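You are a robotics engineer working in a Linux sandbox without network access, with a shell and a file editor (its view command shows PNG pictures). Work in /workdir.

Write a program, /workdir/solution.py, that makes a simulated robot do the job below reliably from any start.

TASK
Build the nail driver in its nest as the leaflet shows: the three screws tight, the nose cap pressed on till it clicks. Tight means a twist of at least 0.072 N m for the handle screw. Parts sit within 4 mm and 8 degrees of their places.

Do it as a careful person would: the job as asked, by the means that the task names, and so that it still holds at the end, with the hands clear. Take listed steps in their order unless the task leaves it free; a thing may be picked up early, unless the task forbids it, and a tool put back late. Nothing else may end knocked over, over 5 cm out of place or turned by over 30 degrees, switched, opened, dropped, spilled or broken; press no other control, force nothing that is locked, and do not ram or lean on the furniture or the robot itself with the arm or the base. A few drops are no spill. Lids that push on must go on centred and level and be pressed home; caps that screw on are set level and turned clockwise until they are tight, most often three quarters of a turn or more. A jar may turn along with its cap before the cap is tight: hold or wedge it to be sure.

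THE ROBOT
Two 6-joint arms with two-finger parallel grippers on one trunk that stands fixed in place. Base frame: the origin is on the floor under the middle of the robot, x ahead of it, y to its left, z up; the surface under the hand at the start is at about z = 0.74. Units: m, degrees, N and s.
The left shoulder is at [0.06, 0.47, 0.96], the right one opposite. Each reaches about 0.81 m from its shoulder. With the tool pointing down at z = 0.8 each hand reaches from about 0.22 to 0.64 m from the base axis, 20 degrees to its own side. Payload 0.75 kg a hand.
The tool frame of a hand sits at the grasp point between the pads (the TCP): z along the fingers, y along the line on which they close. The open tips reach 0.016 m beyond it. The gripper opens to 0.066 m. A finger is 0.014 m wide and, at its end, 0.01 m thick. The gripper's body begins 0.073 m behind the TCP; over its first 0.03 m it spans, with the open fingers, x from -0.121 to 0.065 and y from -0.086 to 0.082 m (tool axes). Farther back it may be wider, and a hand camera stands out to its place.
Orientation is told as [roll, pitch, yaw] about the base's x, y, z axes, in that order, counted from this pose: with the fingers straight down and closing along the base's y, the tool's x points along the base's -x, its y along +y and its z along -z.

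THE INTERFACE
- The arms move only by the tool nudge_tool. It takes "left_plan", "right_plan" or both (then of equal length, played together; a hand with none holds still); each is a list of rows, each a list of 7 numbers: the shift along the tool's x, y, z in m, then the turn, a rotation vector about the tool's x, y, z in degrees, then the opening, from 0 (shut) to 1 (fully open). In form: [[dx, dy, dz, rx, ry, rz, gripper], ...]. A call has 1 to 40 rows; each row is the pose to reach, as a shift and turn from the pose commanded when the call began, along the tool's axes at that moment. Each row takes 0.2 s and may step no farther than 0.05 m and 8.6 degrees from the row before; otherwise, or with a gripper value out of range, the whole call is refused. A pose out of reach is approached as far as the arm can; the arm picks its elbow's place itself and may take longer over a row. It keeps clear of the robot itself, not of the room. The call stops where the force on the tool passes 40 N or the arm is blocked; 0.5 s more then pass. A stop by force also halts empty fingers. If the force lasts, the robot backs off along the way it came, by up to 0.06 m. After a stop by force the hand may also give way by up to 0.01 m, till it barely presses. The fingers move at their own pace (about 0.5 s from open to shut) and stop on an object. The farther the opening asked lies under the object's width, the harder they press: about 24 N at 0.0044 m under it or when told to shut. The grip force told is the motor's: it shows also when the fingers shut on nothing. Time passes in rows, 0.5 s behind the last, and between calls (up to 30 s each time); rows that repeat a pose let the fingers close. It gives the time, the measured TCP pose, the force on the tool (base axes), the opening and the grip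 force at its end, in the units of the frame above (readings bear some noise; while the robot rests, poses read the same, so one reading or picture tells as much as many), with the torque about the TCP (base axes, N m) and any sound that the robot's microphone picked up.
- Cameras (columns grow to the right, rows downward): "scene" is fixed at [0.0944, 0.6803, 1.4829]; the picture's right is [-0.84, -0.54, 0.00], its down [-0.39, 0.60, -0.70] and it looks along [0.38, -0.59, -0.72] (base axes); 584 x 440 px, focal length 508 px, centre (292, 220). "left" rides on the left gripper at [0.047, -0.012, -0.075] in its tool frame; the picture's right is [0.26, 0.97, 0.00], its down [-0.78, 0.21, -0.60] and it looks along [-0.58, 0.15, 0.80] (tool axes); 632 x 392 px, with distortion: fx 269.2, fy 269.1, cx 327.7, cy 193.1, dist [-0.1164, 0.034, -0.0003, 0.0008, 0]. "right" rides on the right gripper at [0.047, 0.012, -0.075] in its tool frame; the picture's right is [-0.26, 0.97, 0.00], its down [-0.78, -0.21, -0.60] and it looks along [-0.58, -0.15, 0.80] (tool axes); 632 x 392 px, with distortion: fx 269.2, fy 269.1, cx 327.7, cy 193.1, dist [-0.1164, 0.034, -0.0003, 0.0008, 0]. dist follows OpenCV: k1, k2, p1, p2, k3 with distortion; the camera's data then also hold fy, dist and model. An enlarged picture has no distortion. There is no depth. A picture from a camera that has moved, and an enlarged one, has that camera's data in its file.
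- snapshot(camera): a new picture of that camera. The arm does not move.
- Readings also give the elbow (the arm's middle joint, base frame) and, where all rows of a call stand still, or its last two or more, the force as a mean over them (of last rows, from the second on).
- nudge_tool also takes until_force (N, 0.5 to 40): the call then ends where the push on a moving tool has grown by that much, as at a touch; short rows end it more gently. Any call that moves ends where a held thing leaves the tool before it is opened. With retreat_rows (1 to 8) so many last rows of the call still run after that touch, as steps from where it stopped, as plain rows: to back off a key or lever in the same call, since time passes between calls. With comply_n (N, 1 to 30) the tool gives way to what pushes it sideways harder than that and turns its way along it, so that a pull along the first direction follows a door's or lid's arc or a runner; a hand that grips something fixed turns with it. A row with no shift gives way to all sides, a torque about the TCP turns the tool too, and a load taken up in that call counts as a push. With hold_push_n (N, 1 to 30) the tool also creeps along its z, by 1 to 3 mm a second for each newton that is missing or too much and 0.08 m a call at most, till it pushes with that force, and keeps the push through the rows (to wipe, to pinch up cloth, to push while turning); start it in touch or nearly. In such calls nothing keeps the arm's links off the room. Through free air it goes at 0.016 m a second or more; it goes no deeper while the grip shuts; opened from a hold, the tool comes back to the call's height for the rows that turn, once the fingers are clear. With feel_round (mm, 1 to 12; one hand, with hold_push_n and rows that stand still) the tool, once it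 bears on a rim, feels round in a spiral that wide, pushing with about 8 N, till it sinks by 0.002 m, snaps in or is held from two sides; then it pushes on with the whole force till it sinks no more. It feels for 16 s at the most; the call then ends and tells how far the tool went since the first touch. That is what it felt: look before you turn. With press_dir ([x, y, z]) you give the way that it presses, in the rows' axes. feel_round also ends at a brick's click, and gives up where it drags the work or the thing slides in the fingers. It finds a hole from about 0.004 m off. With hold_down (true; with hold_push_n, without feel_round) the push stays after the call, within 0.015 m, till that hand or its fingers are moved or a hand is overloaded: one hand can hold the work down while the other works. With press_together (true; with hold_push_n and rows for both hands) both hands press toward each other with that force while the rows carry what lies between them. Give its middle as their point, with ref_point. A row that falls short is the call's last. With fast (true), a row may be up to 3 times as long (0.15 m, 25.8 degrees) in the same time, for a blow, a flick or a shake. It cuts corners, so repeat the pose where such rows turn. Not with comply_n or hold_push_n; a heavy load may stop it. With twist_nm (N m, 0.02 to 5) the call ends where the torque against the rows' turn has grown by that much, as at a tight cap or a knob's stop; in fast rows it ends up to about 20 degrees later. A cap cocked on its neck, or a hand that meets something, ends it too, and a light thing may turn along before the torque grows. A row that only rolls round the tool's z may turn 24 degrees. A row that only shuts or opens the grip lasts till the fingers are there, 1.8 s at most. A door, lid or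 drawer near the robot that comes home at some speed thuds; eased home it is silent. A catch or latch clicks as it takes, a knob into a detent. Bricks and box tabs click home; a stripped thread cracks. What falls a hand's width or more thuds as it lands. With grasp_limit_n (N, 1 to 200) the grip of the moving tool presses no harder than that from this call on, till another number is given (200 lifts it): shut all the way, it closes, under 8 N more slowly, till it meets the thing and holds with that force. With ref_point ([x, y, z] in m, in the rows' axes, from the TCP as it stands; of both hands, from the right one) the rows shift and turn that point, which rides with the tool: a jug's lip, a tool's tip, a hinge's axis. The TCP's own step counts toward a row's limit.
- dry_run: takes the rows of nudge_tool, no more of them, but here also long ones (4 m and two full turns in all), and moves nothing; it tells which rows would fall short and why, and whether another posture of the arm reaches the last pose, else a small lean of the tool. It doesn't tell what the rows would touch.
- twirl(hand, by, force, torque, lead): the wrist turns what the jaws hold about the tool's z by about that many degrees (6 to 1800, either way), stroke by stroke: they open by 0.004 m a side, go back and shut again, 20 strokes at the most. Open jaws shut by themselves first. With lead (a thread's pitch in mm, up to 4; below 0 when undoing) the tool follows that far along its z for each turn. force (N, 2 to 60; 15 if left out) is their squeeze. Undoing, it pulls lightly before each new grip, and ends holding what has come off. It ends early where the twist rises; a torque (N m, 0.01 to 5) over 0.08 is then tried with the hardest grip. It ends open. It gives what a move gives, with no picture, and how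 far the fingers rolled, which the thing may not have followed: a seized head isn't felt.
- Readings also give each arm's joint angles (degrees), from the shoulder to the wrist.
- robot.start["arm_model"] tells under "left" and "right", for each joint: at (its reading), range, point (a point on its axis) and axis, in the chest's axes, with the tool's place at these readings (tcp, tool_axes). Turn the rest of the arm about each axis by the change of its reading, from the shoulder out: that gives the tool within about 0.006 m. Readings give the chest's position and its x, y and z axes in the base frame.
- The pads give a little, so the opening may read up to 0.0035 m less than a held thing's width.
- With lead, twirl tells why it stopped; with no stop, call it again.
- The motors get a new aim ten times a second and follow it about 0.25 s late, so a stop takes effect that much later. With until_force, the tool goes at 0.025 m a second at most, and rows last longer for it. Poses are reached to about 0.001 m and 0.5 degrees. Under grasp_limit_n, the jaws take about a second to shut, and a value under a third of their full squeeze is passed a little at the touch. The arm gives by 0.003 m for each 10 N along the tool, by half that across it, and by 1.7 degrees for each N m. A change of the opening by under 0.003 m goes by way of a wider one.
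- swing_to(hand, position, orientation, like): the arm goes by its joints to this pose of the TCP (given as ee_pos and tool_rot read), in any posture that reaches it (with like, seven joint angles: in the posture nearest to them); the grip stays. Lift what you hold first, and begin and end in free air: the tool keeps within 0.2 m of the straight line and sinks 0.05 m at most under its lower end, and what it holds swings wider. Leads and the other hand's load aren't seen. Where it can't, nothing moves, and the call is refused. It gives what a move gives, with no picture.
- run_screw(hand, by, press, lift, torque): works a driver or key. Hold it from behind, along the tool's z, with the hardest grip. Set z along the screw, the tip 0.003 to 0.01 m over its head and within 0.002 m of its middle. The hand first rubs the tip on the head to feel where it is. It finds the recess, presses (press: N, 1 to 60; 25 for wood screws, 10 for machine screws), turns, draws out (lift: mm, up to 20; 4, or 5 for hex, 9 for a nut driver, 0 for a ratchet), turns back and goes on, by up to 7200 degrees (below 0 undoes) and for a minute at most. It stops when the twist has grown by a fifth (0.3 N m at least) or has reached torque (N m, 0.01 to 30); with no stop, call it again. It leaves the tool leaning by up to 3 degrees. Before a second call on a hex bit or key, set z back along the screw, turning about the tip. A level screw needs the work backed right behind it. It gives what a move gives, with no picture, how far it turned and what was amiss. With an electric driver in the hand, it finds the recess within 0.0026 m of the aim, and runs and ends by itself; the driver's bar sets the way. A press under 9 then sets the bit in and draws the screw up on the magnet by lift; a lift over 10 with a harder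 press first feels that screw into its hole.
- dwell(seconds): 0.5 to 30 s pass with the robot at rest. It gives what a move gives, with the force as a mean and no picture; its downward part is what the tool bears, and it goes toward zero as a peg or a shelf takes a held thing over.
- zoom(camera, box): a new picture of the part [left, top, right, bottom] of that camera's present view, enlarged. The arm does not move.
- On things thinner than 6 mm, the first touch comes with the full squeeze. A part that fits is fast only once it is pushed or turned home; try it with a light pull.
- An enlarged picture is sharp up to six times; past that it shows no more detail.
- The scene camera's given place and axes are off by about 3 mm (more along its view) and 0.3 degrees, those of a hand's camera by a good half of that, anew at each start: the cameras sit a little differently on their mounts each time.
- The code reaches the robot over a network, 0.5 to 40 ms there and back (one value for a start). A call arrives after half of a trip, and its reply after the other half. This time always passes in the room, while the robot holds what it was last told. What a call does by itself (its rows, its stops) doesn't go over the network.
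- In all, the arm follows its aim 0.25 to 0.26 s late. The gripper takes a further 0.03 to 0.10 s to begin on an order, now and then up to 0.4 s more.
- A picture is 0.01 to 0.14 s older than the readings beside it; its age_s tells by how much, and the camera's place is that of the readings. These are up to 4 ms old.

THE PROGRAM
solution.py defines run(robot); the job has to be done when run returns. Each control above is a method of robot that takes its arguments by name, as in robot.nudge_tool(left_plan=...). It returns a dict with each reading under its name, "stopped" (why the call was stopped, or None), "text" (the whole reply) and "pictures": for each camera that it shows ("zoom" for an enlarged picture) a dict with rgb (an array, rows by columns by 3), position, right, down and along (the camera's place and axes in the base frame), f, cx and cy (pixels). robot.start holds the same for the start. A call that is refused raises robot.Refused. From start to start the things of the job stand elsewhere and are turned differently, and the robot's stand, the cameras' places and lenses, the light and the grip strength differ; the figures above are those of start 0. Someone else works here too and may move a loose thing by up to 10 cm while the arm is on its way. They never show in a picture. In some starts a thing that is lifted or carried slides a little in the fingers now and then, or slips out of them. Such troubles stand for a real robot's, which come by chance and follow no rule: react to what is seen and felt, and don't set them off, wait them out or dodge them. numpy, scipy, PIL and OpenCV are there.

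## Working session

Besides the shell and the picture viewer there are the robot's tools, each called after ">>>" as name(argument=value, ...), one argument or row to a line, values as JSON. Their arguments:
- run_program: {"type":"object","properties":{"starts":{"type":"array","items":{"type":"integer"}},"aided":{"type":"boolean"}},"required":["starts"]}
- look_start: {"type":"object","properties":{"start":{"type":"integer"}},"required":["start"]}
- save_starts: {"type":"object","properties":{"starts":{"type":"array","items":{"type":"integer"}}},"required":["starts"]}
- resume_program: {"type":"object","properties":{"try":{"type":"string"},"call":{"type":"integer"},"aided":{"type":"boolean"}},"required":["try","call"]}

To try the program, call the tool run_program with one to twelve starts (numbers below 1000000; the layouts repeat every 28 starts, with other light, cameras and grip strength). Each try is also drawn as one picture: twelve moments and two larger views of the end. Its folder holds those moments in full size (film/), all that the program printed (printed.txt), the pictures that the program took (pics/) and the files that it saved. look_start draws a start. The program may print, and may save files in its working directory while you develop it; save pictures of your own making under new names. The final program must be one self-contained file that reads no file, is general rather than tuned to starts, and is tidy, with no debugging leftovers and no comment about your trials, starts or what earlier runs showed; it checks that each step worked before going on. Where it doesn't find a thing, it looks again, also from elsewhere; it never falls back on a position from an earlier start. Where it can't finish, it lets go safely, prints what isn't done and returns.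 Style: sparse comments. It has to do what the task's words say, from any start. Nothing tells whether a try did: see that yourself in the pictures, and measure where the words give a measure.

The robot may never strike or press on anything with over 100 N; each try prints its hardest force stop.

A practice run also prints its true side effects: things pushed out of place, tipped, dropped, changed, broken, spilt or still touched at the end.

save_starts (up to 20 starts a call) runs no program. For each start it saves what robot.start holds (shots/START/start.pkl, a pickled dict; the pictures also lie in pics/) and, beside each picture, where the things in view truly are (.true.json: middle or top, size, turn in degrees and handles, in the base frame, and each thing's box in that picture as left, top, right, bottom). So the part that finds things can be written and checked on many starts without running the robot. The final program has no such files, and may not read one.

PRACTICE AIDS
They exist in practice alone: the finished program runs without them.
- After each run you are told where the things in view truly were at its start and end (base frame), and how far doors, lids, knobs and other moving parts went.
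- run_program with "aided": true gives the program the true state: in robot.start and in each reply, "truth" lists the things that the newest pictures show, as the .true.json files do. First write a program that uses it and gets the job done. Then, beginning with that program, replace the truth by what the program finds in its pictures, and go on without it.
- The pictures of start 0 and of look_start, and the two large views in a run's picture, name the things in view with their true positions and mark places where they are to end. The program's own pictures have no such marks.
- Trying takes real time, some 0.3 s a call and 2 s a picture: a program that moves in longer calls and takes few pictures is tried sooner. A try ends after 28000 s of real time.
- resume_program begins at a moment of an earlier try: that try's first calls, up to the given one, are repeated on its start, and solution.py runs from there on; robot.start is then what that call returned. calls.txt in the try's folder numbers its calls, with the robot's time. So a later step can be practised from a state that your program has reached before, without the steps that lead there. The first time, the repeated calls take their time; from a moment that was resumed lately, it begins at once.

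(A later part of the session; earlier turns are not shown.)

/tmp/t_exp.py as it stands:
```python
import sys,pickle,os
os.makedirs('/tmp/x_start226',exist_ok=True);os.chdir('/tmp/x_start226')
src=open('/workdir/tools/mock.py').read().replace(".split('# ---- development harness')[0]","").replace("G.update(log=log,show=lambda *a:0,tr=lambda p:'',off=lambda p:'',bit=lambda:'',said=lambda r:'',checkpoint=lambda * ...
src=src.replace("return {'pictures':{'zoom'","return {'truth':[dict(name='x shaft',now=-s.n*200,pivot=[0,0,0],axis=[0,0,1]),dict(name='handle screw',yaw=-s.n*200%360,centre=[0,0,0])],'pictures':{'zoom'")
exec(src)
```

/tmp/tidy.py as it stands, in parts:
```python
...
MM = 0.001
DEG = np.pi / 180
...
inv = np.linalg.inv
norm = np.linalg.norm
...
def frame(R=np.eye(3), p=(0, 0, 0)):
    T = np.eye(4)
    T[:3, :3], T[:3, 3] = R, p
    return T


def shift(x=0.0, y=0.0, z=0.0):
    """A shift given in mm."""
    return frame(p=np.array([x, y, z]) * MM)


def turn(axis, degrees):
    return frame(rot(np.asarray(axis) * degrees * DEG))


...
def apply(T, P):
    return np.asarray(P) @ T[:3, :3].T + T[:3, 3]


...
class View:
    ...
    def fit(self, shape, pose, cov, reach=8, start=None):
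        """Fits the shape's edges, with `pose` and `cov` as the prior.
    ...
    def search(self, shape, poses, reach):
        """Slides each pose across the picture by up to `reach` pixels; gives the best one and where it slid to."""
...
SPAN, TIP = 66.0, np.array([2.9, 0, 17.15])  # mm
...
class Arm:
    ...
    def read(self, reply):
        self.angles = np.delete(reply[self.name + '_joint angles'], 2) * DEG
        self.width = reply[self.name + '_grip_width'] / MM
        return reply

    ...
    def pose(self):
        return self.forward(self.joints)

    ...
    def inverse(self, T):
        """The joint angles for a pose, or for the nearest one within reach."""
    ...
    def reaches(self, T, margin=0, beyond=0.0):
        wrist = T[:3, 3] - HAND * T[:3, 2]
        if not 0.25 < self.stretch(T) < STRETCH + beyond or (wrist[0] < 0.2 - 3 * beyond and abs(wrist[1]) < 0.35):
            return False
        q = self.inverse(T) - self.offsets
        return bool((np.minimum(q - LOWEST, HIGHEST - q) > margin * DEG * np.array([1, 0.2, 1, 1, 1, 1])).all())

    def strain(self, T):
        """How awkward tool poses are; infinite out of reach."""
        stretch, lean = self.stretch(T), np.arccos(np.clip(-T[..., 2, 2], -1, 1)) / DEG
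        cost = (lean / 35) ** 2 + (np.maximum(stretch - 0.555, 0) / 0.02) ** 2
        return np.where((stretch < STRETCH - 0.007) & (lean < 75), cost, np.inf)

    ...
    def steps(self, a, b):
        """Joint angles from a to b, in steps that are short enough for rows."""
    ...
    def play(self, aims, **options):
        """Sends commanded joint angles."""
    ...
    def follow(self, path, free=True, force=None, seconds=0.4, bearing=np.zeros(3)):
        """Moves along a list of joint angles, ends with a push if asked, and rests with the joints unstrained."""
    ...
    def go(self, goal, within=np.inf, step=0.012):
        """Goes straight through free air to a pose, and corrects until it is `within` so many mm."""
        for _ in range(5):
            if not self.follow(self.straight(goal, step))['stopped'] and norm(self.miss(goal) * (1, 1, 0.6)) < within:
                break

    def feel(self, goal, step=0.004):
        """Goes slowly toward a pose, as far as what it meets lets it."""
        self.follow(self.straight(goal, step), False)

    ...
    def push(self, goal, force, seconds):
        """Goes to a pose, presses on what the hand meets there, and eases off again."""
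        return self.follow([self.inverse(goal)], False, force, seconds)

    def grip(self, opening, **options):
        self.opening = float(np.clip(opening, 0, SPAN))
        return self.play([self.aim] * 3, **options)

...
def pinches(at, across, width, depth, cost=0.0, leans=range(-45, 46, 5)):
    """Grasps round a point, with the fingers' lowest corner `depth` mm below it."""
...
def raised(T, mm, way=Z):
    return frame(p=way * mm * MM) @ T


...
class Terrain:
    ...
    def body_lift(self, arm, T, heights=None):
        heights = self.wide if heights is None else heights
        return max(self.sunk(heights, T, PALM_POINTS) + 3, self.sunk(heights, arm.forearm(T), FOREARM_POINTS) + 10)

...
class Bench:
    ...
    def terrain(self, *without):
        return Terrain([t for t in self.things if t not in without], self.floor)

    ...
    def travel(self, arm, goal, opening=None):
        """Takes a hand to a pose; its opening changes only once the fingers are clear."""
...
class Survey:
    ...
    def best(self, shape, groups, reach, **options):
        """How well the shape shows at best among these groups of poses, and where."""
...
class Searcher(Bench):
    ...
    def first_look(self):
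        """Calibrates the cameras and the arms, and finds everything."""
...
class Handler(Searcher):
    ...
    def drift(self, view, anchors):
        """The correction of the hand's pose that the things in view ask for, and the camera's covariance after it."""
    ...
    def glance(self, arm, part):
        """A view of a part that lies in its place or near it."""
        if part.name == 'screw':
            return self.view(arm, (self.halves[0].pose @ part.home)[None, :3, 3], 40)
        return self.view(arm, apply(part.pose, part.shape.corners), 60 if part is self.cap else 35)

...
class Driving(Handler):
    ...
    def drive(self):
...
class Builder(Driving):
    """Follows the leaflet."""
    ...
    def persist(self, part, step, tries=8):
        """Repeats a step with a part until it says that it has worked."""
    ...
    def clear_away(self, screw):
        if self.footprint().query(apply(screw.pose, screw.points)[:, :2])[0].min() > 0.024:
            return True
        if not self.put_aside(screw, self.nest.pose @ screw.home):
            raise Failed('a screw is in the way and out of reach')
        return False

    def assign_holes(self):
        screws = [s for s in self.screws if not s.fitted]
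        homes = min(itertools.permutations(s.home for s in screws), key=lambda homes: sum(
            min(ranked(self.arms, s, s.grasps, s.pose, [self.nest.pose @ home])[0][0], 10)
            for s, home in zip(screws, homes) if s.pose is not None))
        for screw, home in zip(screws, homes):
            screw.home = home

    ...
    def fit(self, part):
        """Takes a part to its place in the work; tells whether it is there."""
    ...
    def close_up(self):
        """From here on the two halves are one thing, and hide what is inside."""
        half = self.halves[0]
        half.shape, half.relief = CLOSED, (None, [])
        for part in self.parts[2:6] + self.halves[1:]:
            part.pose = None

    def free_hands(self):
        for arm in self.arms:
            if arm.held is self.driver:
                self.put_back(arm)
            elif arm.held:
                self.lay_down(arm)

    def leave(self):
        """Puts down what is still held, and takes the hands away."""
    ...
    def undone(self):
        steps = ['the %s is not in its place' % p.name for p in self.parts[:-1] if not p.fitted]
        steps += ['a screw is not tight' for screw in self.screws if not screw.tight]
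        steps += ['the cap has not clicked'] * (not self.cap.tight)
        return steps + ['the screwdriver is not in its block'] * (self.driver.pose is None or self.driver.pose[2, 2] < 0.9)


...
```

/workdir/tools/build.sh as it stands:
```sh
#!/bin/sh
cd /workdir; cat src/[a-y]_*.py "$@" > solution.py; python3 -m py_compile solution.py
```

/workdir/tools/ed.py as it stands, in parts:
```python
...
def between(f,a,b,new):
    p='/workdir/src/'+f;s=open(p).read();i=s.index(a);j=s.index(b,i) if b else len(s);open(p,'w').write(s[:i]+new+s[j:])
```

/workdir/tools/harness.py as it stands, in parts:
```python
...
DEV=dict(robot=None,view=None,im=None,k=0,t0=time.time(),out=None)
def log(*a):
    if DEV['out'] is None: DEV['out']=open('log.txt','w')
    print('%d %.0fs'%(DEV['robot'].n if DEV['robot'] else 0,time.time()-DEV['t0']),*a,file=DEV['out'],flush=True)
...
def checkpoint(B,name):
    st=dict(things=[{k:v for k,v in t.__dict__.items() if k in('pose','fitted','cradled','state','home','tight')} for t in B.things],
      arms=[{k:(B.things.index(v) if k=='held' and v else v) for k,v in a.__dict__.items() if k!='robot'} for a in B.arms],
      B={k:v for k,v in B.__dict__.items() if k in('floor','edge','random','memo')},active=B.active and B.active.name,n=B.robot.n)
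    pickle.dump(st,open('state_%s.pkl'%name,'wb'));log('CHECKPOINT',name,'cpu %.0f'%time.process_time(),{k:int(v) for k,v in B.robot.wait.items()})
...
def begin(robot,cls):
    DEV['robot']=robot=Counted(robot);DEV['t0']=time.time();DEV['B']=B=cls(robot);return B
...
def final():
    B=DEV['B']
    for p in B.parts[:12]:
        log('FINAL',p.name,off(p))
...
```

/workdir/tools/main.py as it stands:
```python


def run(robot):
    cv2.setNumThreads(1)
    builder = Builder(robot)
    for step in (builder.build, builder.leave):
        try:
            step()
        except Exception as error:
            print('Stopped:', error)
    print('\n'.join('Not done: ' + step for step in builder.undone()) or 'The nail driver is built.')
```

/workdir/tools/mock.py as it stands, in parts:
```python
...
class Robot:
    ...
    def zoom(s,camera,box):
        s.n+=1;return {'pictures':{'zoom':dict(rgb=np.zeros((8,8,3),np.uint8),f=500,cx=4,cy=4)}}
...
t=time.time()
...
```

```bash
cd /workdir && cat > tools/main_exp2.py <<'EOF'
class Exp(Builder):
    tots={}
    def state(self,arm,seat):
        DEV['robot'].zoom(camera=arm.name,box=[0,0,632,392]);T=DEV['robot'].truth
        sh=next((t for t in T if 'shaft' in t['name']),None);S=[t for t in T if t['name']=='handle screw']
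        s=min(S,key=lambda t:norm(np.array(t['centre'])-seat[:3,3])) if S else None
        return sh,(s if s and norm((np.array(s['centre'])-seat[:3,3])[:2])<.01 else None)
    def key(self,seat): return tuple((seat[:2,3]*100).round())
    def run_down(self,arm,seat,height,anchors):
        key=self.key(seat);tot=self.tots.setdefault(key,0)
        tool,aside=arm.pose,np.zeros(2);sh,s=self.state(arm,seat)
        if not sh or not s: log('no truth');return Builder.run_down(self,arm,seat,height,anchors)
        last=sh['now'],s['yaw']
        for n in range(16):
            if tot>1800: break
            arm.push(frame(tool[:3,:3],np.r_[tool[:2,3]+aside,arm.pose[2,3]-1.5*MM]),-7*Z,1.0 if tot<1200 else 0.2)
            miss=(apply(tool,TIP*MM)-apply(arm.pose,TIP*MM))[:2];aside+=0.4*miss*max(1-MM/(norm(miss)+1e-9),0)
            sh,s=self.state(arm,seat)
            if not sh or not s: log('no truth');break
            d=last[0]-sh['now'];k=(last[1]-s['yaw']+10)%360-10
            while k+360<d+15 and tot+k+360<2350: k+=360
            tot+=k;last=sh['now'],s['yaw'];self.tots[key]=tot
            log('EXP press shaft %d screw +%d = %d yaw %d'%(d,k,tot,s['yaw']))
            if norm(miss)>9*MM or (n==2 and tot<50): return False
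        return True
    def fingers(self,screw,limits):
        seat=self.halves[0].pose@screw.home;terrain=self.terrain(screw);tot=self.tots.get(self.key(seat),0)
        g=pinches((0,0,0.5),Y,9,0,0,[0])[0];best=None
        for arm in self.arms:
            for sp in screw.spins[::3]:
                T=seat@sp@g.pose@shift(2.0)
                if all(arm.reaches(T@turn(Z,a),6) for a in (0,50,100,150,190)) and all(terrain.body_lift(arm,T@turn(Z,a))<0 for a in range(0,191,19)) and abs(arm.inverse(T@turn(Z,190))[5]-arm.inverse(T)[5]-arm.side*190*DEG)<.5:
                    c=float(arm.strain(T))
                    if not best or c<best[0]: best=c,arm,T
        if not best: return log('no finger pose')
        _,arm,T=best;log('EXP fingers',arm.name,tot)
        self.travel(arm,raised(T,35),20)
        T=inv(self.drift(self.glance(arm,screw),[self.nest,self.halves[0]])[0])@T
        s=self.state(arm,seat)[1];yaw=s and s['yaw']
        def roll(tag,step):
            nonlocal yaw,tot
            r=arm.play([arm.aim+np.r_[0,0,0,0,0,arm.side*step*DEG]]*3);s=self.state(arm,seat)[1];d=0
            if s and yaw is not None: d=(yaw-s['yaw']+180)%360-180
            yaw=s['yaw'] if s else yaw;tot+=d
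            log('EXP',tag,'roll %.1f'%(arm.side*arm.angles[5]/DEG),'lag %.2f'%(arm.side*(arm.aim-arm.angles)[5]/DEG),'M %.3f'%(np.array(r[arm.name+'_moment'])@arm.pose[:3,2]),'w %.1f'%arm.width,r[arm.name+'_finger_force'],'+%d tot %d'%(d,tot),'' if s else 'unseen',r['stopped'] or '')
            return d
        arm.go(raised(T,16),1.0)
        for _ in range(8): roll('air',7)
        limits=list(limits);slow=0
        for stroke in range(5):
            arm.go(raised(T,8),0.8);arm.grip(15);arm.feel(raised(T,-3),0.003);log('EXP touch',arm.miss(T));arm.grip(0,grasp_limit_n=limits[0]);arm.grip(0);log('EXP width',arm.width)
            done=0
            while arm.width>5 and done<178 and limits:
                step=21 if tot<2080 and not slow else 7
                d=roll('grip%d'%limits[0],step);done+=step
                slow=slow+1 if d<0.3*step else 0
                if slow>=7:
                    limits.pop(0);slow=0
                    if limits: arm.grip(0,grasp_limit_n=limits[0])
            arm.grip(16,grasp_limit_n=200);arm.go(raised(arm.pose,9))
            if not limits: break
            arm.follow([arm.inverse(raised(T,9)@turn(Z,a)) for a in np.linspace(done,0,30)])
        arm.go(raised(arm.pose,35))
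    def build(self):
        self.first_look()
        self.assign_holes()
        for screw in self.screws: self.persist(screw,lambda:self.clear_away(screw))
        for part in self.parts[:8]:
            if part in self.parts[1:7]: part.fitted=True;continue
            self.persist(part,lambda:part.fitted or self.fit(part))
        self.close_up()
        for screw in self.screws:
            self.assign_holes();self.persist(screw,lambda:screw.fitted or self.fit(screw))
        checkpoint(self,'driver')
        try: self.drive()
        except Failed: log(traceback.format_exc())
        try: self.free_hands()
        except Failed: log(traceback.format_exc())
        checkpoint(self,'driven')
        for screw,limits in zip(self.screws,((10,200),(200,),(14,200))):
            try: self.fingers(screw,limits)
            except Failed: log(traceback.format_exc())
EXPS=(238,251)
def run(robot):
    cv2.setNumThreads(1)
    import re
    k=int(re.search(r'start(\d+)',os.getcwd())[1])
    B=begin(robot,Exp if k in EXPS else Builder)
    try: B.build()
    except Abort: log('ABORT');return
    except Exception: log(traceback.format_exc())
    try: B.leave()
    except Exception: log(traceback.format_exc())
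    log('UNDONE',B.undone());print('UNDONE',B.undone()[:2]);checkpoint(B,'end')
    try: final()
    except Exception: log(traceback.format_exc())
EOF
tools/build.sh tools/harness.py tools/main_exp2.py && python tools/lint.py solution.py
sed -i 's#/tmp/x_start226#/tmp/x_start238#g' /tmp/t_exp.py
cat > /tmp/t_exp2.py <<'EOF'
s=open('/tmp/t_exp.py').read().replace("centre=[0,0,0])]","centre=SEAT[0])]").replace("exec(src)","""SEAT=[[0,0,0]]
src=src.replace("t=time.time()\\nif 'run'","st0=Exp.state\\ndef st1(self,arm,seat): SEAT[0]=seat[:3,3];return st0(self,arm,seat)\\nExp.state=st1\\nt=time.time()\\nif 'run'").replace("s.n+=1;s.t+=3;return {**s.r,","s.n+=1;s.t+=3;return {**s.r,")
exec(src)""")
exec(s)
EOF
(timeout 400 python tools/mock.py /tmp/tidy.py runs/043_start229/state_looked.pkl 1 0 > /tmp/mock2.txt 2>&1 &); timeout 400 python /tmp/t_exp2.py /workdir/solution.py /workdir/runs/043_start238/state_looked.pkl 0 0 v > /tmp/mock3.txt 2>&1; grep -c EXP /tmp/mock3.txt; grep -E 'EXP|Trace|Error|no finger' /tmp/mock3.txt | awk 'NR%9==1' | cut -c1-160 | head -30; tail -3 /tmp/mock3.txt | cut -c1-300; cat /tmp/mock2.txt
```

```text
undefined set()
self attrs set()
unused {'restore', 'run', '_', '__getattr__', 'stroke'}
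462
177 EXP press shaft 400 screw +400 = 400 yaw 240
211 EXP press shaft 400 screw +400 = 2000 yaw 280
259 EXP air roll -7.9 lag -0.09 M 0.030 w 20.0 0.1 +40 tot 1960  
278 EXP grip10 roll -14.9 lag -0.01 M 0.030 w 40.0 0.1 +40 tot 2160  
296 EXP grip10 roll 48.1 lag -0.06 M 0.030 w 40.0 0.1 +40 tot 2520  
314 EXP grip10 roll 111.2 lag -0.09 M 0.030 w 40.0 0.1 +40 tot 2880  
337 EXP grip10 roll -21.9 lag -0.05 M 0.030 w 40.0 0.1 +40 tot 3160  
355 EXP grip10 roll 41.1 lag -0.05 M 0.030 w 40.0 0.1 +40 tot 3520  
373 EXP grip10 roll 104.1 lag -0.08 M 0.030 w 40.0 0.1 +40 tot 3880  
395 EXP width 40.0
413 EXP grip10 roll 34.0 lag 0.03 M 0.030 w 40.0 0.1 +40 tot 4320  
431 EXP grip10 roll 97.1 lag -0.01 M 0.030 w 40.0 0.1 +40 tot 4680  
453 EXP touch [-0.5  -0.07  2.47]
471 EXP grip10 roll 27.2 lag -0.10 M 0.030 w 40.0 0.1 +40 tot 5120  
489 EXP grip10 roll 90.1 lag -0.07 M 0.030 w 40.0 0.1 +40 tot 5480  
507 EXP grip10 roll 153.1 lag -0.04 M 0.030 w 40.0 0.1 +40 tot 5840  
529 EXP grip10 roll 20.1 lag -0.08 M 0.030 w 40.0 0.1 +40 tot 5920  
547 EXP grip10 roll 83.1 lag -0.05 M 0.030 w 40.0 0.1 +40 tot 6280  
565 EXP grip10 roll 146.1 lag -0.03 M 0.030 w 40.0 0.1 +40 tot 6640  
590 EXP air roll 16.3 lag 0.04 M -0.020 w 20.0 0.0 +40 tot 2120  
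609 EXP grip200 roll 9.3 lag 0.02 M -0.020 w 40.0 0.0 +40 tot 2320  
627 EXP grip200 roll 72.3 lag 0.01 M -0.020 w 40.0 0.0 +40 tot 2680  
645 EXP grip200 roll 135.3 lag 0.03 M -0.020 w 40.0 0.0 +40 tot 3040  
667 EXP grip200 roll 2.3 lag 0.00 M -0.020 w 40.0 0.0 +40 tot 3120  
685 EXP grip200 roll 65.2 lag 0.09 M -0.020 w 40.0 0.0 +40 tot 3480  
703 EXP grip200 roll 128.4 lag -0.03 M -0.020 w 40.0 0.0 +40 tot 3840  
725 EXP grip200 roll -4.7 lag 0.05 M -0.020 w 40.0 0.0 +40 tot 3920  
743 EXP grip200 roll 58.3 lag 0.06 M -0.020 w 40.0 0.0 +40 tot 4280  
761 EXP grip200 roll 121.3 lag 0.01 M -0.020 w 40.0 0.0 +40 tot 4640  
783 EXP grip200 roll -11.8 lag 0.14 M -0.020 w 40.0 0.0 +40 tot 4720  
    return steps + ['the screwdriver is not in its block'] * (self.driver.pose is None or self.driver.pose[2, 2] < 0.9)
                   ~~~~~~~~~~~~~~~~~~~~~~~~~~~~~~~~~~~~~~~~^~~~~~~~~~~~~~~~~~~~~~~~~~~~~~~~~~~~~~~~~~~~~~~~~~~~~~~~~~~~
TypeError: can't multiply sequence by non-int of type 'numpy.bool'
```

```bash
cd /workdir && cat > /tmp/e1.py <<'EOF'
exec(open('/workdir/tools/ed.py').read())
between('m_job.py',"        steps += ['the cap has not",None,'''        if not self.cap.tight:
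            steps.append('the cap has not clicked')
        if self.driver.pose is None or self.driver.pose[2, 2] < 0.9:
            steps.append('the screwdriver is not in its block')
        return steps
''')
EOF
python /tmp/e1.py; python tools/tidy.py /tmp/tidy.py; tools/build.sh tools/harness.py tools/main_exp2.py; cat /tmp/mock2.txt | tail -3
(timeout 400 python tools/mock.py /tmp/tidy.py runs/043_start229/state_looked.pkl 1 0 > /tmp/mock2.txt 2>&1 &); timeout 400 python /tmp/t_exp2.py /workdir/solution.py /workdir/runs/043_start238/state_looked.pkl 0 0 v > /tmp/mock3.txt 2>&1;  grep -E 'Trace|Error|no finger' /tmp/mock3.txt | head; tail -3 /tmp/mock3.txt | cut -c1-300; sleep 5; cat /tmp/mock2.txt
```

```text
    return steps + ['the screwdriver is not in its block'] * (self.driver.pose is None or self.driver.pose[2, 2] < 0.9)
                   ~~~~~~~~~~~~~~~~~~~~~~~~~~~~~~~~~~~~~~~~^~~~~~~~~~~~~~~~~~~~~~~~~~~~~~~~~~~~~~~~~~~~~~~~~~~~~~~~~~~~
TypeError: can't multiply sequence by non-int of type 'numpy.bool'
1217 FINAL screw 
1217 FINAL cap 
calls 1217 19s {'stopover': 2, 'ASIDE': 2, 'sight': 8, 'pick': 16, 'set': 2, 'TRUTH': 7, 'FIND': 2, 'PLAN': 5, 'lifted': 3, 'over': 5, 'align': 8, 'step': 9, 'arrived': 5, 'check': 2, 'rise': 9, 'slid': 3, 'aim': 3, 'peck': 3, 'EXP': 462, 'put': 2, 'UNDONE': 1, 'FINAL': 12}
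The nail driver is built.
calls 476 23s {}
```

>>> run_program(
  starts=[238,251,1011,1014,1015,1018,1019,1021,1027,1028,1032,1033],
  aided=true,
)

```text
start 238: the program ran to its end; ended at 1173 s after 793 calls; force stops 0; side effects: none; picture: runs/045_start238/film.png
truly, at the start (base frame, m): pegged handle half middle [0.355, 0.141, 0.751], turned -96.0 degrees; collared nail tube middle [0.567, -0.172, 0.762], turned 6.0 degrees; brass ram middle [0.504, -0.138, 0.757], turned 6.0 degrees; ram spring middle [0.512, -0.212, 0.757], turned 6.0 degrees; nylon buffer middle [0.518, -0.266, 0.759], turned 6.0 degrees; release button middle [0.437, 0.265, 0.747], turned 95.0 degrees; button spring middle [0.522, -0.311, 0.752], turned 6.0 degrees; drilled handle half middle [0.541, 0.108, 0.749], turned -68.0 degrees; handle screw middle [0.38, -0.254, 0.754], turned -77.0 degrees; handle screw middle [0.385, -0.011, 0.76], turned 4.0 degrees; chrome nose cap middle [0.581, -0.296, 0.759], turned 6.0 degrees; electric cross screwdriver middle [0.472, -0.447, 0.899], turned -83.0 degrees; way bar (green end pushed in: it drives in; red: o middle [0.468, -0.447, 0.848], slid to 0.005 (shut -0.005, open 0.005); cross screwdriver middle [0.561, -0.436, 0.837], turned -83.0 degrees; screwdriver block middle [0.518, -0.441, 0.775], turned -83.0 degrees; screw stand middle [0.312, -0.335, 0.751], turned -90.0 degrees
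truly, at the end (base frame, m): pegged handle half middle [0.369, -0.06, 0.757], turned -91.0 degrees; collared nail tube middle [0.567, -0.172, 0.762], turned 6.0 degrees; brass ram middle [0.504, -0.138, 0.757], turned 6.0 degrees; ram spring middle [0.512, -0.212, 0.757], turned 6.0 degrees; nylon buffer middle [0.518, -0.266, 0.759], turned 6.0 degrees; release button middle [0.437, 0.265, 0.747], turned 95.0 degrees; button spring middle [0.522, -0.311, 0.752], turned 6.0 degrees; drilled handle half middle [0.369, -0.06, 0.771], turned -91.0 degrees; handle screw middle [0.383, -0.117, 0.769], turned -4.0 degrees; handle screw middle [0.407, 0.006, 0.769], turned 158.0 degrees; chrome nose cap middle [0.581, -0.296, 0.759], turned 6.0 degrees; electric cross screwdriver middle [0.471, -0.446, 0.899], turned -82.0 degrees; way bar (green end pushed in: it drives in; red: o middle [0.467, -0.447, 0.848], slid to 0.005 (shut -0.005, open 0.005); cross screwdriver middle [0.561, -0.436, 0.837], turned -83.0 degrees; striker stand middle [0.392, 0.53, 0.76], turned -90.0 degrees; pillar spacer middle [0.322, -0.63, 0.755], turned -90.0 degrees
truly, parts that move: way bar (green end pushed in: it drives in; red: o slides from -5 (shut) to 5 (open) mm: 5 at the start, 5 to 5 on the way, 5 at the end; electric cross screwdriver shaft turns from 0 (shut) to 360 (open) degrees: -0 at the start, -0 to -0 on the way, -0 at the end; electric cross screwdriver shaft turns from 0 (shut) to 360 (open) degrees: -0 at the start, -0 to -0 on the way, -0 at the end; electric cross screwdriver shaft turns from 0 (shut) to 360 (open) degrees: -0 at the start, -0 to -0 on the way, -0 at the end; electric cross screwdriver shaft turns from 0 (shut) to 360 (open) degrees: -0 at the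 start, -0 to -0 on the way, -0 at the end; electric cross screwdriver shaft turns from 0 (shut) to 360 (open) degrees: -0 at the start, -0 to -0 on the way, -0 at the end; electric cross screwdriver shaft turns from 0 (shut) to 360 (open) degrees: -0 at the start, -0 to -0 on the way, -0 at the end; electric cross screwdriver shaft turns from 0 (shut) to 360 (open) degrees: -0 at the start, -0 to -0 on the way, -0 at the end
UNDONE ['the cap is not in its place', 'the cap has not clicked']

start 251: the program ran to its end; ended at 1013 s after 680 calls; force stops 0; side effects: none; picture: runs/045_start251/film.png
truly, at the start (base frame, m): pegged handle half middle [0.358, 0.111, 0.751], turned -147.0 degrees; collared nail tube middle [0.611, -0.252, 0.762], turned -8.0 degrees; brass ram middle [0.559, -0.203, 0.757], turned -8.0 degrees; ram spring middle [0.548, -0.277, 0.757], turned -8.0 degrees; nylon buffer middle [0.54, -0.331, 0.759], turned -8.0 degrees; release button middle [0.43, -0.373, 0.747], turned -139.0 degrees; button spring middle [0.534, -0.376, 0.752], turned -8.0 degrees; drilled handle half middle [0.576, 0.002, 0.749], turned 178.0 degrees; handle screw middle [0.649, -0.102, 0.754], turned -127.0 degrees; handle screw middle [0.373, -0.286, 0.754], turned -98.0 degrees; handle screw middle [0.298, -0.097, 0.754], turned -17.0 degrees; chrome nose cap middle [0.594, -0.375, 0.759], turned -8.0 degrees; electric cross screwdriver middle [0.527, -0.469, 0.899], turned -92.0 degrees; way bar (green end pushed in: it drives in; red: o middle [0.522, -0.469, 0.848], slid to 0.005 (shut -0.005, open 0.005); cross screwdriver middle [0.617, -0.472, 0.837], turned -92.0 degrees; electric cross screwdriver shaft middle [0.528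, -0.469, 0.795], turned to -0.0 degrees (shut 0.0, open 360.0)
truly, at the end (base frame, m): pegged handle half middle [0.419, -0.11, 0.757], turned -91.0 degrees; collared nail tube middle [0.611, -0.252, 0.762], turned -8.0 degrees; brass ram middle [0.559, -0.203, 0.757], turned -8.0 degrees; ram spring middle [0.548, -0.277, 0.757], turned -8.0 degrees; nylon buffer middle [0.54, -0.331, 0.759], turned -8.0 degrees; release button middle [0.43, -0.373, 0.747], turned -139.0 degrees; drilled handle half middle [0.419, -0.11, 0.771], turned -90.0 degrees; handle screw middle [0.456, -0.044, 0.769], turned 161.0 degrees; handle screw middle [0.433, -0.167, 0.769], turned 172.0 degrees; handle screw middle [0.368, -0.059, 0.769], turned -110.0 degrees; chrome nose cap middle [0.594, -0.375, 0.759], turned -8.0 degrees; electric cross screwdriver middle [0.53, -0.467, 0.899], turned -92.0 degrees; way bar (green end pushed in: it drives in; red: o middle [0.524, -0.468, 0.849], slid to 0.005 (shut -0.005, open 0.005); screw stand middle [0.362, -0.385, 0.751], turned -90.0 degrees; cross screwdriver middle [0.617, -0.472, 0.837], turned -92.0 degrees; pillar spacer middle [0.372, -0.68, 0.755], turned -90.0 degrees
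truly, parts that move: way bar (green end pushed in: it drives in; red: o slides from -5 (shut) to 5 (open) mm: 5 at the start, 5 to 5 on the way, 5 at the end; electric cross screwdriver shaft turns from 0 (shut) to 360 (open) degrees: -0 at the start, -0 to -0 on the way, -0 at the end; electric cross screwdriver shaft turns from 0 (shut) to 360 (open) degrees: 0.2 at the start, -6309.2 to 0.2 on the way, -6309.2 at the end; electric cross screwdriver shaft turns from 0 (shut) to 360 (open) degrees: 0.2 at the start, 0.2 to 0.2 on the way, 0.2 at the end; electric cross screwdriver shaft turns from 0 (shut) to 360 (open) degrees: 0.2 at the start, 0.2 to 0.2 on the way, 0.2 at the end; electric cross screwdriver shaft turns from 0 (shut) to 360 (open) degrees: 0.2 at the start, 0.2 to 0.2 on the way, 0.2 at the end; electric cross screwdriver shaft turns from 0 (shut) to 360 (open) degrees: 0.2 at the start, 0.2 to 0.2 on the way, 0.2 at the end; electric cross screwdriver shaft turns from 0 (shut) to 360 (open) degrees: 0.2 at the start, 0.2 to 0.2 on the way, 0.2 at the end
UNDONE ['the cap is not in its place', 'the cap has not clicked']

start 1011: the program ran to its end; ended at 1283 s after 736 calls; force stops 1, the hardest at 40 N; side effects: none; picture: runs/045_start1011/film.png
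truly, at the start (base frame, m): pegged handle half middle [0.374, 0.23, 0.751], turned -127.0 degrees; collared nail tube middle [0.611, -0.11, 0.762], turned -14.0 degrees; brass ram middle [0.564, -0.056, 0.757], turned -15.0 degrees; ram spring middle [0.545, -0.128, 0.757], turned -15.0 degrees; nylon buffer middle [0.531, -0.181, 0.759], turned -15.0 degrees; release button middle [0.521, 0.062, 0.747], turned -110.0 degrees; button spring middle [0.52, -0.224, 0.752], turned -15.0 degrees; drilled handle half middle [0.588, 0.219, 0.749], turned -161.0 degrees; handle screw middle [0.631, -0.31, 0.754], turned -4.0 degrees; handle screw middle [0.372, -0.297, 0.754], turned 69.0 degrees; handle screw middle [0.391, -0.17, 0.754], turned -54.0 degrees; chrome nose cap middle [0.58, -0.231, 0.759], turned -14.0 degrees; electric cross screwdriver middle [0.437, -0.371, 0.899], turned -90.0 degrees; way bar (green end pushed in: it drives in; red: o middle [0.433, -0.371, 0.848], slid to 0.005 (shut -0.005, open 0.005); cross screwdriver middle [0.527, -0.372, 0.837], turned -90.0 degrees; screw stand middle [0.345, -0.276, 0.751], turned -92.0 degrees
truly, at the end (base frame, m): pegged handle half middle [0.42, -0.01, 0.757], turned -90.0 degrees; collared nail tube middle [0.461, -0.127, 0.763], turned 176.0 degrees; brass ram middle [0.462, -0.03, 0.763], turned 179.0 degrees; release button middle [0.423, 0.023, 0.763], turned -90.0 degrees; drilled handle half middle [0.42, -0.01, 0.771], turned -90.0 degrees; handle screw middle [0.434, -0.067, 0.769], turned 105.0 degrees; chrome nose cap middle [0.459, -0.19, 0.762], turned 20.0 degrees; electric cross screwdriver middle [0.437, -0.374, 0.899], turned -91.0 degrees; way bar (green end pushed in: it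 drives in; red: o middle [0.433, -0.373, 0.848], slid to 0.005 (shut -0.005, open 0.005); cross screwdriver middle [0.526, -0.371, 0.837], turned -90.0 degrees; rusty striker middle [0.442, 0.58, 0.792], turned -90.0 degrees; pillar spacer middle [0.372, -0.58, 0.755], turned -90.0 degrees; striker stand middle [0.442, 0.58, 0.76], turned -90.0 degrees; yellow die spring middle [0.442, -0.574, 0.758], turned -90.0 degrees; pillar spacer middle [0.372, -0.645, 0.755], turned -90.0 degrees; yellow die spring middle [0.442, -0.639, 0.758], turned -90.0 degrees
truly, parts that move: way bar (green end pushed in: it drives in; red: o slides from -5 (shut) to 5 (open) mm: 5 at the start, 5 to 5 on the way, 5 at the end; electric cross screwdriver shaft turns from 0 (shut) to 360 (open) degrees: -0 at the start, -0 to -0 on the way, -0 at the end; electric cross screwdriver shaft turns from 0 (shut) to 360 (open) degrees: -0 at the start, -0 to -0 on the way, -0 at the end; electric cross screwdriver shaft turns from 0 (shut) to 360 (open) degrees: -0 at the start, -0 to -0 on the way, -0 at the end; electric cross screwdriver shaft turns from 0 (shut) to 360 (open) degrees: -0 at the start, -0 to -0 on the way, -0 at the end; electric cross screwdriver shaft turns from 0 (shut) to 360 (open) degrees: -0 at the start, -0 to -0 on the way, -0 at the end; electric cross screwdriver shaft turns from 0 (shut) to 360 (open) degrees: -0 at the start, -0 to -0 on the way, -0 at the end; electric cross screwdriver shaft turns from 0 (shut) to 360 (open) degrees: -4.2 at the start, -5.2 to -4.2 on the way, -5.2 at the end
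UNDONE []

start 1014: the program ran to its end; ended at 1558 s after 833 calls; force stops 0; side effects: none; picture: runs/045_start1014/film.png
truly, at the start (base frame, m): pegged handle half middle [0.364, 0.198, 0.751], turned -61.0 degrees; collared nail tube middle [0.554, -0.144, 0.762], turned -2.0 degrees; brass ram middle [0.497, -0.101, 0.757], turned -3.0 degrees; ram spring middle [0.494, -0.175, 0.757], turned -3.0 degrees; nylon buffer middle [0.491, -0.23, 0.759], turned -3.0 degrees; release button middle [0.521, 0.16, 0.747], turned -99.0 degrees; button spring middle [0.489, -0.275, 0.752], turned -3.0 degrees; drilled handle half middle [0.553, 0.27, 0.749], turned -2.0 degrees; handle screw middle [0.425, -0.258, 0.754], turned 172.0 degrees; handle screw middle [0.328, 0.001, 0.76], turned -168.0 degrees; handle screw middle [0.339, 0.038, 0.76], turned 25.0 degrees; chrome nose cap middle [0.55, -0.269, 0.759], turned -2.0 degrees; electric cross screwdriver middle [0.423, -0.417, 0.899], turned -82.0 degrees; cross screwdriver middle [0.512, -0.405, 0.837], turned -82.0 degrees; way bar (green end pushed in: it drives in; red: o middle [0.418, -0.417, 0.848], slid to 0.005 (shut -0.005, open 0.005); screw stand middle [0.312, -0.285, 0.751], turned -90.0 degrees
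truly, at the end (base frame, m): pegged handle half middle [0.369, -0.01, 0.757], turned -90.0 degrees; collared nail tube middle [0.412, -0.127, 0.763], turned 3.0 degrees; brass ram middle [0.412, -0.032, 0.763], turned 180.0 degrees; ram spring middle [0.412, 0.013, 0.762], turned -1.0 degrees; nylon buffer middle [0.411, 0.04, 0.763], turned 180.0 degrees; release button middle [0.371, 0.023, 0.763], turned -89.0 degrees; button spring middle [0.371, 0.043, 0.762], turned -180.0 degrees; drilled handle half middle [0.369, -0.01, 0.771], turned -90.0 degrees; handle screw middle [0.384, -0.067, 0.769], turned 163.0 degrees; handle screw middle [0.406, 0.056, 0.769], turned 170.0 degrees; handle screw middle [0.318, 0.04, 0.769], turned 150.0 degrees; chrome nose cap middle [0.412, -0.189, 0.762], turned 11.0 degrees; electric cross screwdriver middle [0.425, -0.417, 0.899], turned -82.0 degrees; way bar (green end pushed in: it drives in; red: o middle [0.42, -0.416, 0.848], slid to 0.005 (shut -0.005, open 0.005); rusty striker middle [0.392, 0.58, 0.792], turned -90.0 degrees; pillar spacer middle [0.322, -0.58, 0.755], turned -90.0 degrees
truly, parts that move: way bar (green end pushed in: it drives in; red: o slides from -5 (shut) to 5 (open) mm: 5 at the start, 5 to 5 on the way, 5 at the end; electric cross screwdriver shaft turns from 0 (shut) to 360 (open) degrees: -0 at the start, -0 to -0 on the way, -0 at the end; electric cross screwdriver shaft turns from 0 (shut) to 360 (open) degrees: -0 at the start, -0 to -0 on the way, -0 at the end; electric cross screwdriver shaft turns from 0 (shut) to 360 (open) degrees: -0 at the start, -0 to -0 on the way, -0 at the end; electric cross screwdriver shaft turns from 0 (shut) to 360 (open) degrees: -0 at the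 start, -0 to -0 on the way, -0 at the end; electric cross screwdriver shaft turns from 0 (shut) to 360 (open) degrees: -0 at the start, -0 to -0 on the way, -0 at the end; electric cross screwdriver shaft turns from 0 (shut) to 360 (open) degrees: -0 at the start, -0 to -0 on the way, -0 at the end; electric cross screwdriver shaft turns from 0 (shut) to 360 (open) degrees: -0 at the start, -0 to -0 on the way, -0 at the end
UNDONE []

start 1015: the program ran to its end; ended at 810 s after 371 calls; force stops 0; side effects: none; picture: runs/045_start1015/film.png
truly, at the start (base frame, m): pegged handle half middle [0.401, 0.24, 0.751], turned -156.0 degrees; collared nail tube middle [0.618, -0.177, 0.762], turned -6.0 degrees; brass ram middle [0.564, -0.13, 0.757], turned -6.0 degrees; ram spring middle [0.556, -0.204, 0.757], turned -6.0 degrees; nylon buffer middle [0.55, -0.258, 0.759], turned -6.0 degrees; release button middle [0.562, 0.044, 0.747], turned 49.0 degrees; button spring middle [0.545, -0.303, 0.752], turned -6.0 degrees; drilled handle half middle [0.621, 0.314, 0.749], turned 91.0 degrees; handle screw middle [0.423, -0.055, 0.76], turned -118.0 degrees; handle screw middle [0.311, -0.09, 0.754], turned -157.0 degrees; handle screw middle [0.383, -0.156, 0.76], turned 18.0 degrees; chrome nose cap middle [0.606, -0.301, 0.759], turned -6.0 degrees; screw stand middle [0.362, -0.335, 0.751], turned -90.0 degrees; electric cross screwdriver middle [0.508, -0.457, 0.899], turned -65.0 degrees; way bar (green end pushed in: it drives in; red: o middle [0.504, -0.459, 0.848], slid to 0.005 (shut -0.005, open 0.005); cross screwdriver middle [0.59, -0.419, 0.837], turned -65.0 degrees
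truly, at the end (base frame, m): pegged handle half middle [0.419, -0.06, 0.757], turned -90.0 degrees; collared nail tube middle [0.462, -0.178, 0.763], turned -179.0 degrees; brass ram middle [0.462, -0.082, 0.763], turned -180.0 degrees; ram spring middle [0.461, -0.037, 0.762], turned 0.0 degrees; nylon buffer middle [0.461, -0.01, 0.763], turned -180.0 degrees; release button middle [0.651, 0.007, 0.747], turned 41.0 degrees; button spring middle [0.422, -0.006, 0.762], turned 180.0 degrees; drilled handle half middle [0.621, 0.314, 0.749], turned 91.0 degrees; handle screw middle [0.38, -0.12, 0.76], turned -67.0 degrees; handle screw middle [0.311, -0.09, 0.754], turned -157.0 degrees; handle screw middle [0.383, -0.156, 0.76], turned 18.0 degrees; electric cross screwdriver middle [0.508, -0.457, 0.899], turned -65.0 degrees; way bar (green end pushed in: it drives in; red: o middle [0.504, -0.459, 0.848], slid to 0.005 (shut -0.005, open 0.005); rusty striker middle [0.442, 0.53, 0.792], turned -90.0 degrees; striker stand middle [0.442, 0.53, 0.76], turned -90.0 degrees; pillar spacer middle [0.372, -0.63, 0.755], turned -90.0 degrees
truly, parts that move: way bar (green end pushed in: it drives in; red: o slides from -5 (shut) to 5 (open) mm: 5 at the start, 5 to 5 on the way, 5 at the end; electric cross screwdriver shaft turns from 0 (shut) to 360 (open) degrees: -0 at the start, -0 to -0 on the way, -0 at the end
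UNDONE ['the button is not in its place', 'the drilled half is not in its place']

start 1018: the program ran to its end; ended at 1916 s after 1250 calls; force stops 0; side effects: nd power is still touched; picture: runs/045_start1018/film.png
truly, at the start (base frame, m): pegged handle half middle [0.343, 0.246, 0.751], turned 91.0 degrees; collared nail tube middle [0.561, -0.105, 0.762], turned 11.0 degrees; brass ram middle [0.496, -0.075, 0.757], turned 11.0 degrees; ram spring middle [0.509, -0.148, 0.757], turned 11.0 degrees; nylon buffer middle [0.519, -0.203, 0.759], turned 11.0 degrees; release button middle [0.4, -0.22, 0.747], turned -89.0 degrees; button spring middle [0.527, -0.247, 0.752], turned 11.0 degrees; drilled handle half middle [0.519, 0.258, 0.749], turned 151.0 degrees; handle screw middle [0.395, -0.018, 0.76], turned 47.0 degrees; handle screw middle [0.38, -0.104, 0.76], turned 155.0 degrees; handle screw middle [0.373, -0.073, 0.76], turned -55.0 degrees; chrome nose cap middle [0.585, -0.227, 0.759], turned 11.0 degrees; electric cross screwdriver middle [0.429, -0.356, 0.899], turned -92.0 degrees; way bar (green end pushed in: it drives in; red: o middle [0.424, -0.355, 0.848], slid to 0.005 (shut -0.005, open 0.005); cross screwdriver middle [0.519, -0.359, 0.837], turned -92.0 degrees; electric cross screwdriver shaft middle [0.43, -0.356, 0.795], turned to -0.0 degrees (shut 0.0, open 360.0)
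truly, at the end (base frame, m): pegged handle half middle [0.369, -0.01, 0.757], turned -90.0 degrees; collared nail tube middle [0.411, -0.128, 0.763], turned -179.0 degrees; release button middle [0.371, 0.022, 0.763], turned -90.0 degrees; drilled handle half middle [0.369, -0.011, 0.771], turned -90.0 degrees; handle screw middle [0.405, 0.056, 0.769], turned -25.0 degrees; handle screw middle [0.317, 0.039, 0.769], turned 13.0 degrees; handle screw middle [0.384, -0.067, 0.769], turned 157.0 degrees; chrome nose cap middle [0.584, -0.227, 0.759], turned -171.0 degrees; way bar (green end pushed in: it drives in; red: o middle [0.434, -0.352, 0.912], slid to 0.005 (shut -0.005, open 0.005); electric cross screwdriver middle [0.437, -0.354, 0.963], turned -91.0 degrees; electric cross screwdriver shaft middle [0.441, -0.351, 0.859], turned to -35056.6 degrees (shut 0.0, open 360.0); cross screwdriver middle [0.514, -0.359, 0.837], turned -89.0 degrees; screwdriver block middle [0.47, -0.361, 0.775], turned -89.0 degrees; screw stand middle [0.312, -0.285, 0.751], turned -90.0 degrees; works board middle [0.539, -0.147, 0.749], turned -79.0 degrees; rusty striker middle [0.392, 0.58, 0.792], turned -90.0 degrees
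truly, parts that move: way bar (green end pushed in: it drives in; red: o slides from -5 (shut) to 5 (open) mm: 5 at the start, 5 to 5 on the way, 5 at the end; electric cross screwdriver shaft turns from 0 (shut) to 360 (open) degrees: -0 at the start, -0 to -0 on the way, -0 at the end; electric cross screwdriver shaft turns from 0 (shut) to 360 (open) degrees: -0 at the start, -0 to -0 on the way, -0 at the end; electric cross screwdriver shaft turns from 0 (shut) to 360 (open) degrees: -0 at the start, -0 to -0 on the way, -0 at the end; electric cross screwdriver shaft turns from 0 (shut) to 360 (open) degrees: -0 at the start, -0 to -0 on the way, -0 at the end; electric cross screwdriver shaft turns from 0 (shut) to 360 (open) degrees: -0 at the start, -0 to -0 on the way, -0 at the end; electric cross screwdriver shaft turns from 0 (shut) to 360 (open) degrees: -0 at the start, -0 to -0 on the way, -0 at the end; electric cross screwdriver shaft turns from 0 (shut) to 360 (open) degrees: -0 at the start, -0 to -0 on the way, -0 at the end

start 1019: the program ran to its end; ended at 1495 s after 820 calls; force stops 1, the hardest at 40 N; side effects: none; picture: runs/045_start1019/film.png
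truly, at the start (base frame, m): pegged handle half middle [0.368, 0.058, 0.751], turned 8.0 degrees; collared nail tube middle [0.563, -0.237, 0.762], turned 0.0 degrees; brass ram middle [0.504, -0.196, 0.757], turned 0.0 degrees; ram spring middle [0.504, -0.271, 0.757], turned 0.0 degrees; nylon buffer middle [0.504, -0.326, 0.759], turned 0.0 degrees; release button middle [0.542, -0.11, 0.747], turned -146.0 degrees; button spring middle [0.504, -0.371, 0.752], turned 0.0 degrees; drilled handle half middle [0.727, 0.127, 0.749], turned 7.0 degrees; handle screw middle [0.415, -0.095, 0.76], turned -40.0 degrees; handle screw middle [0.261, -0.031, 0.754], turned 42.0 degrees; handle screw middle [0.371, -0.271, 0.754], turned -123.0 degrees; chrome nose cap middle [0.564, -0.362, 0.759], turned 0.0 degrees; electric cross screwdriver middle [0.443, -0.454, 0.899], turned -88.0 degrees; way bar (green end pushed in: it drives in; red: o middle [0.439, -0.454, 0.848], slid to 0.005 (shut -0.005, open 0.005); cross screwdriver middle [0.533, -0.45, 0.837], turned -88.0 degrees; electric cross screwdriver shaft middle [0.444, -0.454, 0.795], turned to -0.0 degrees (shut 0.0, open 360.0)
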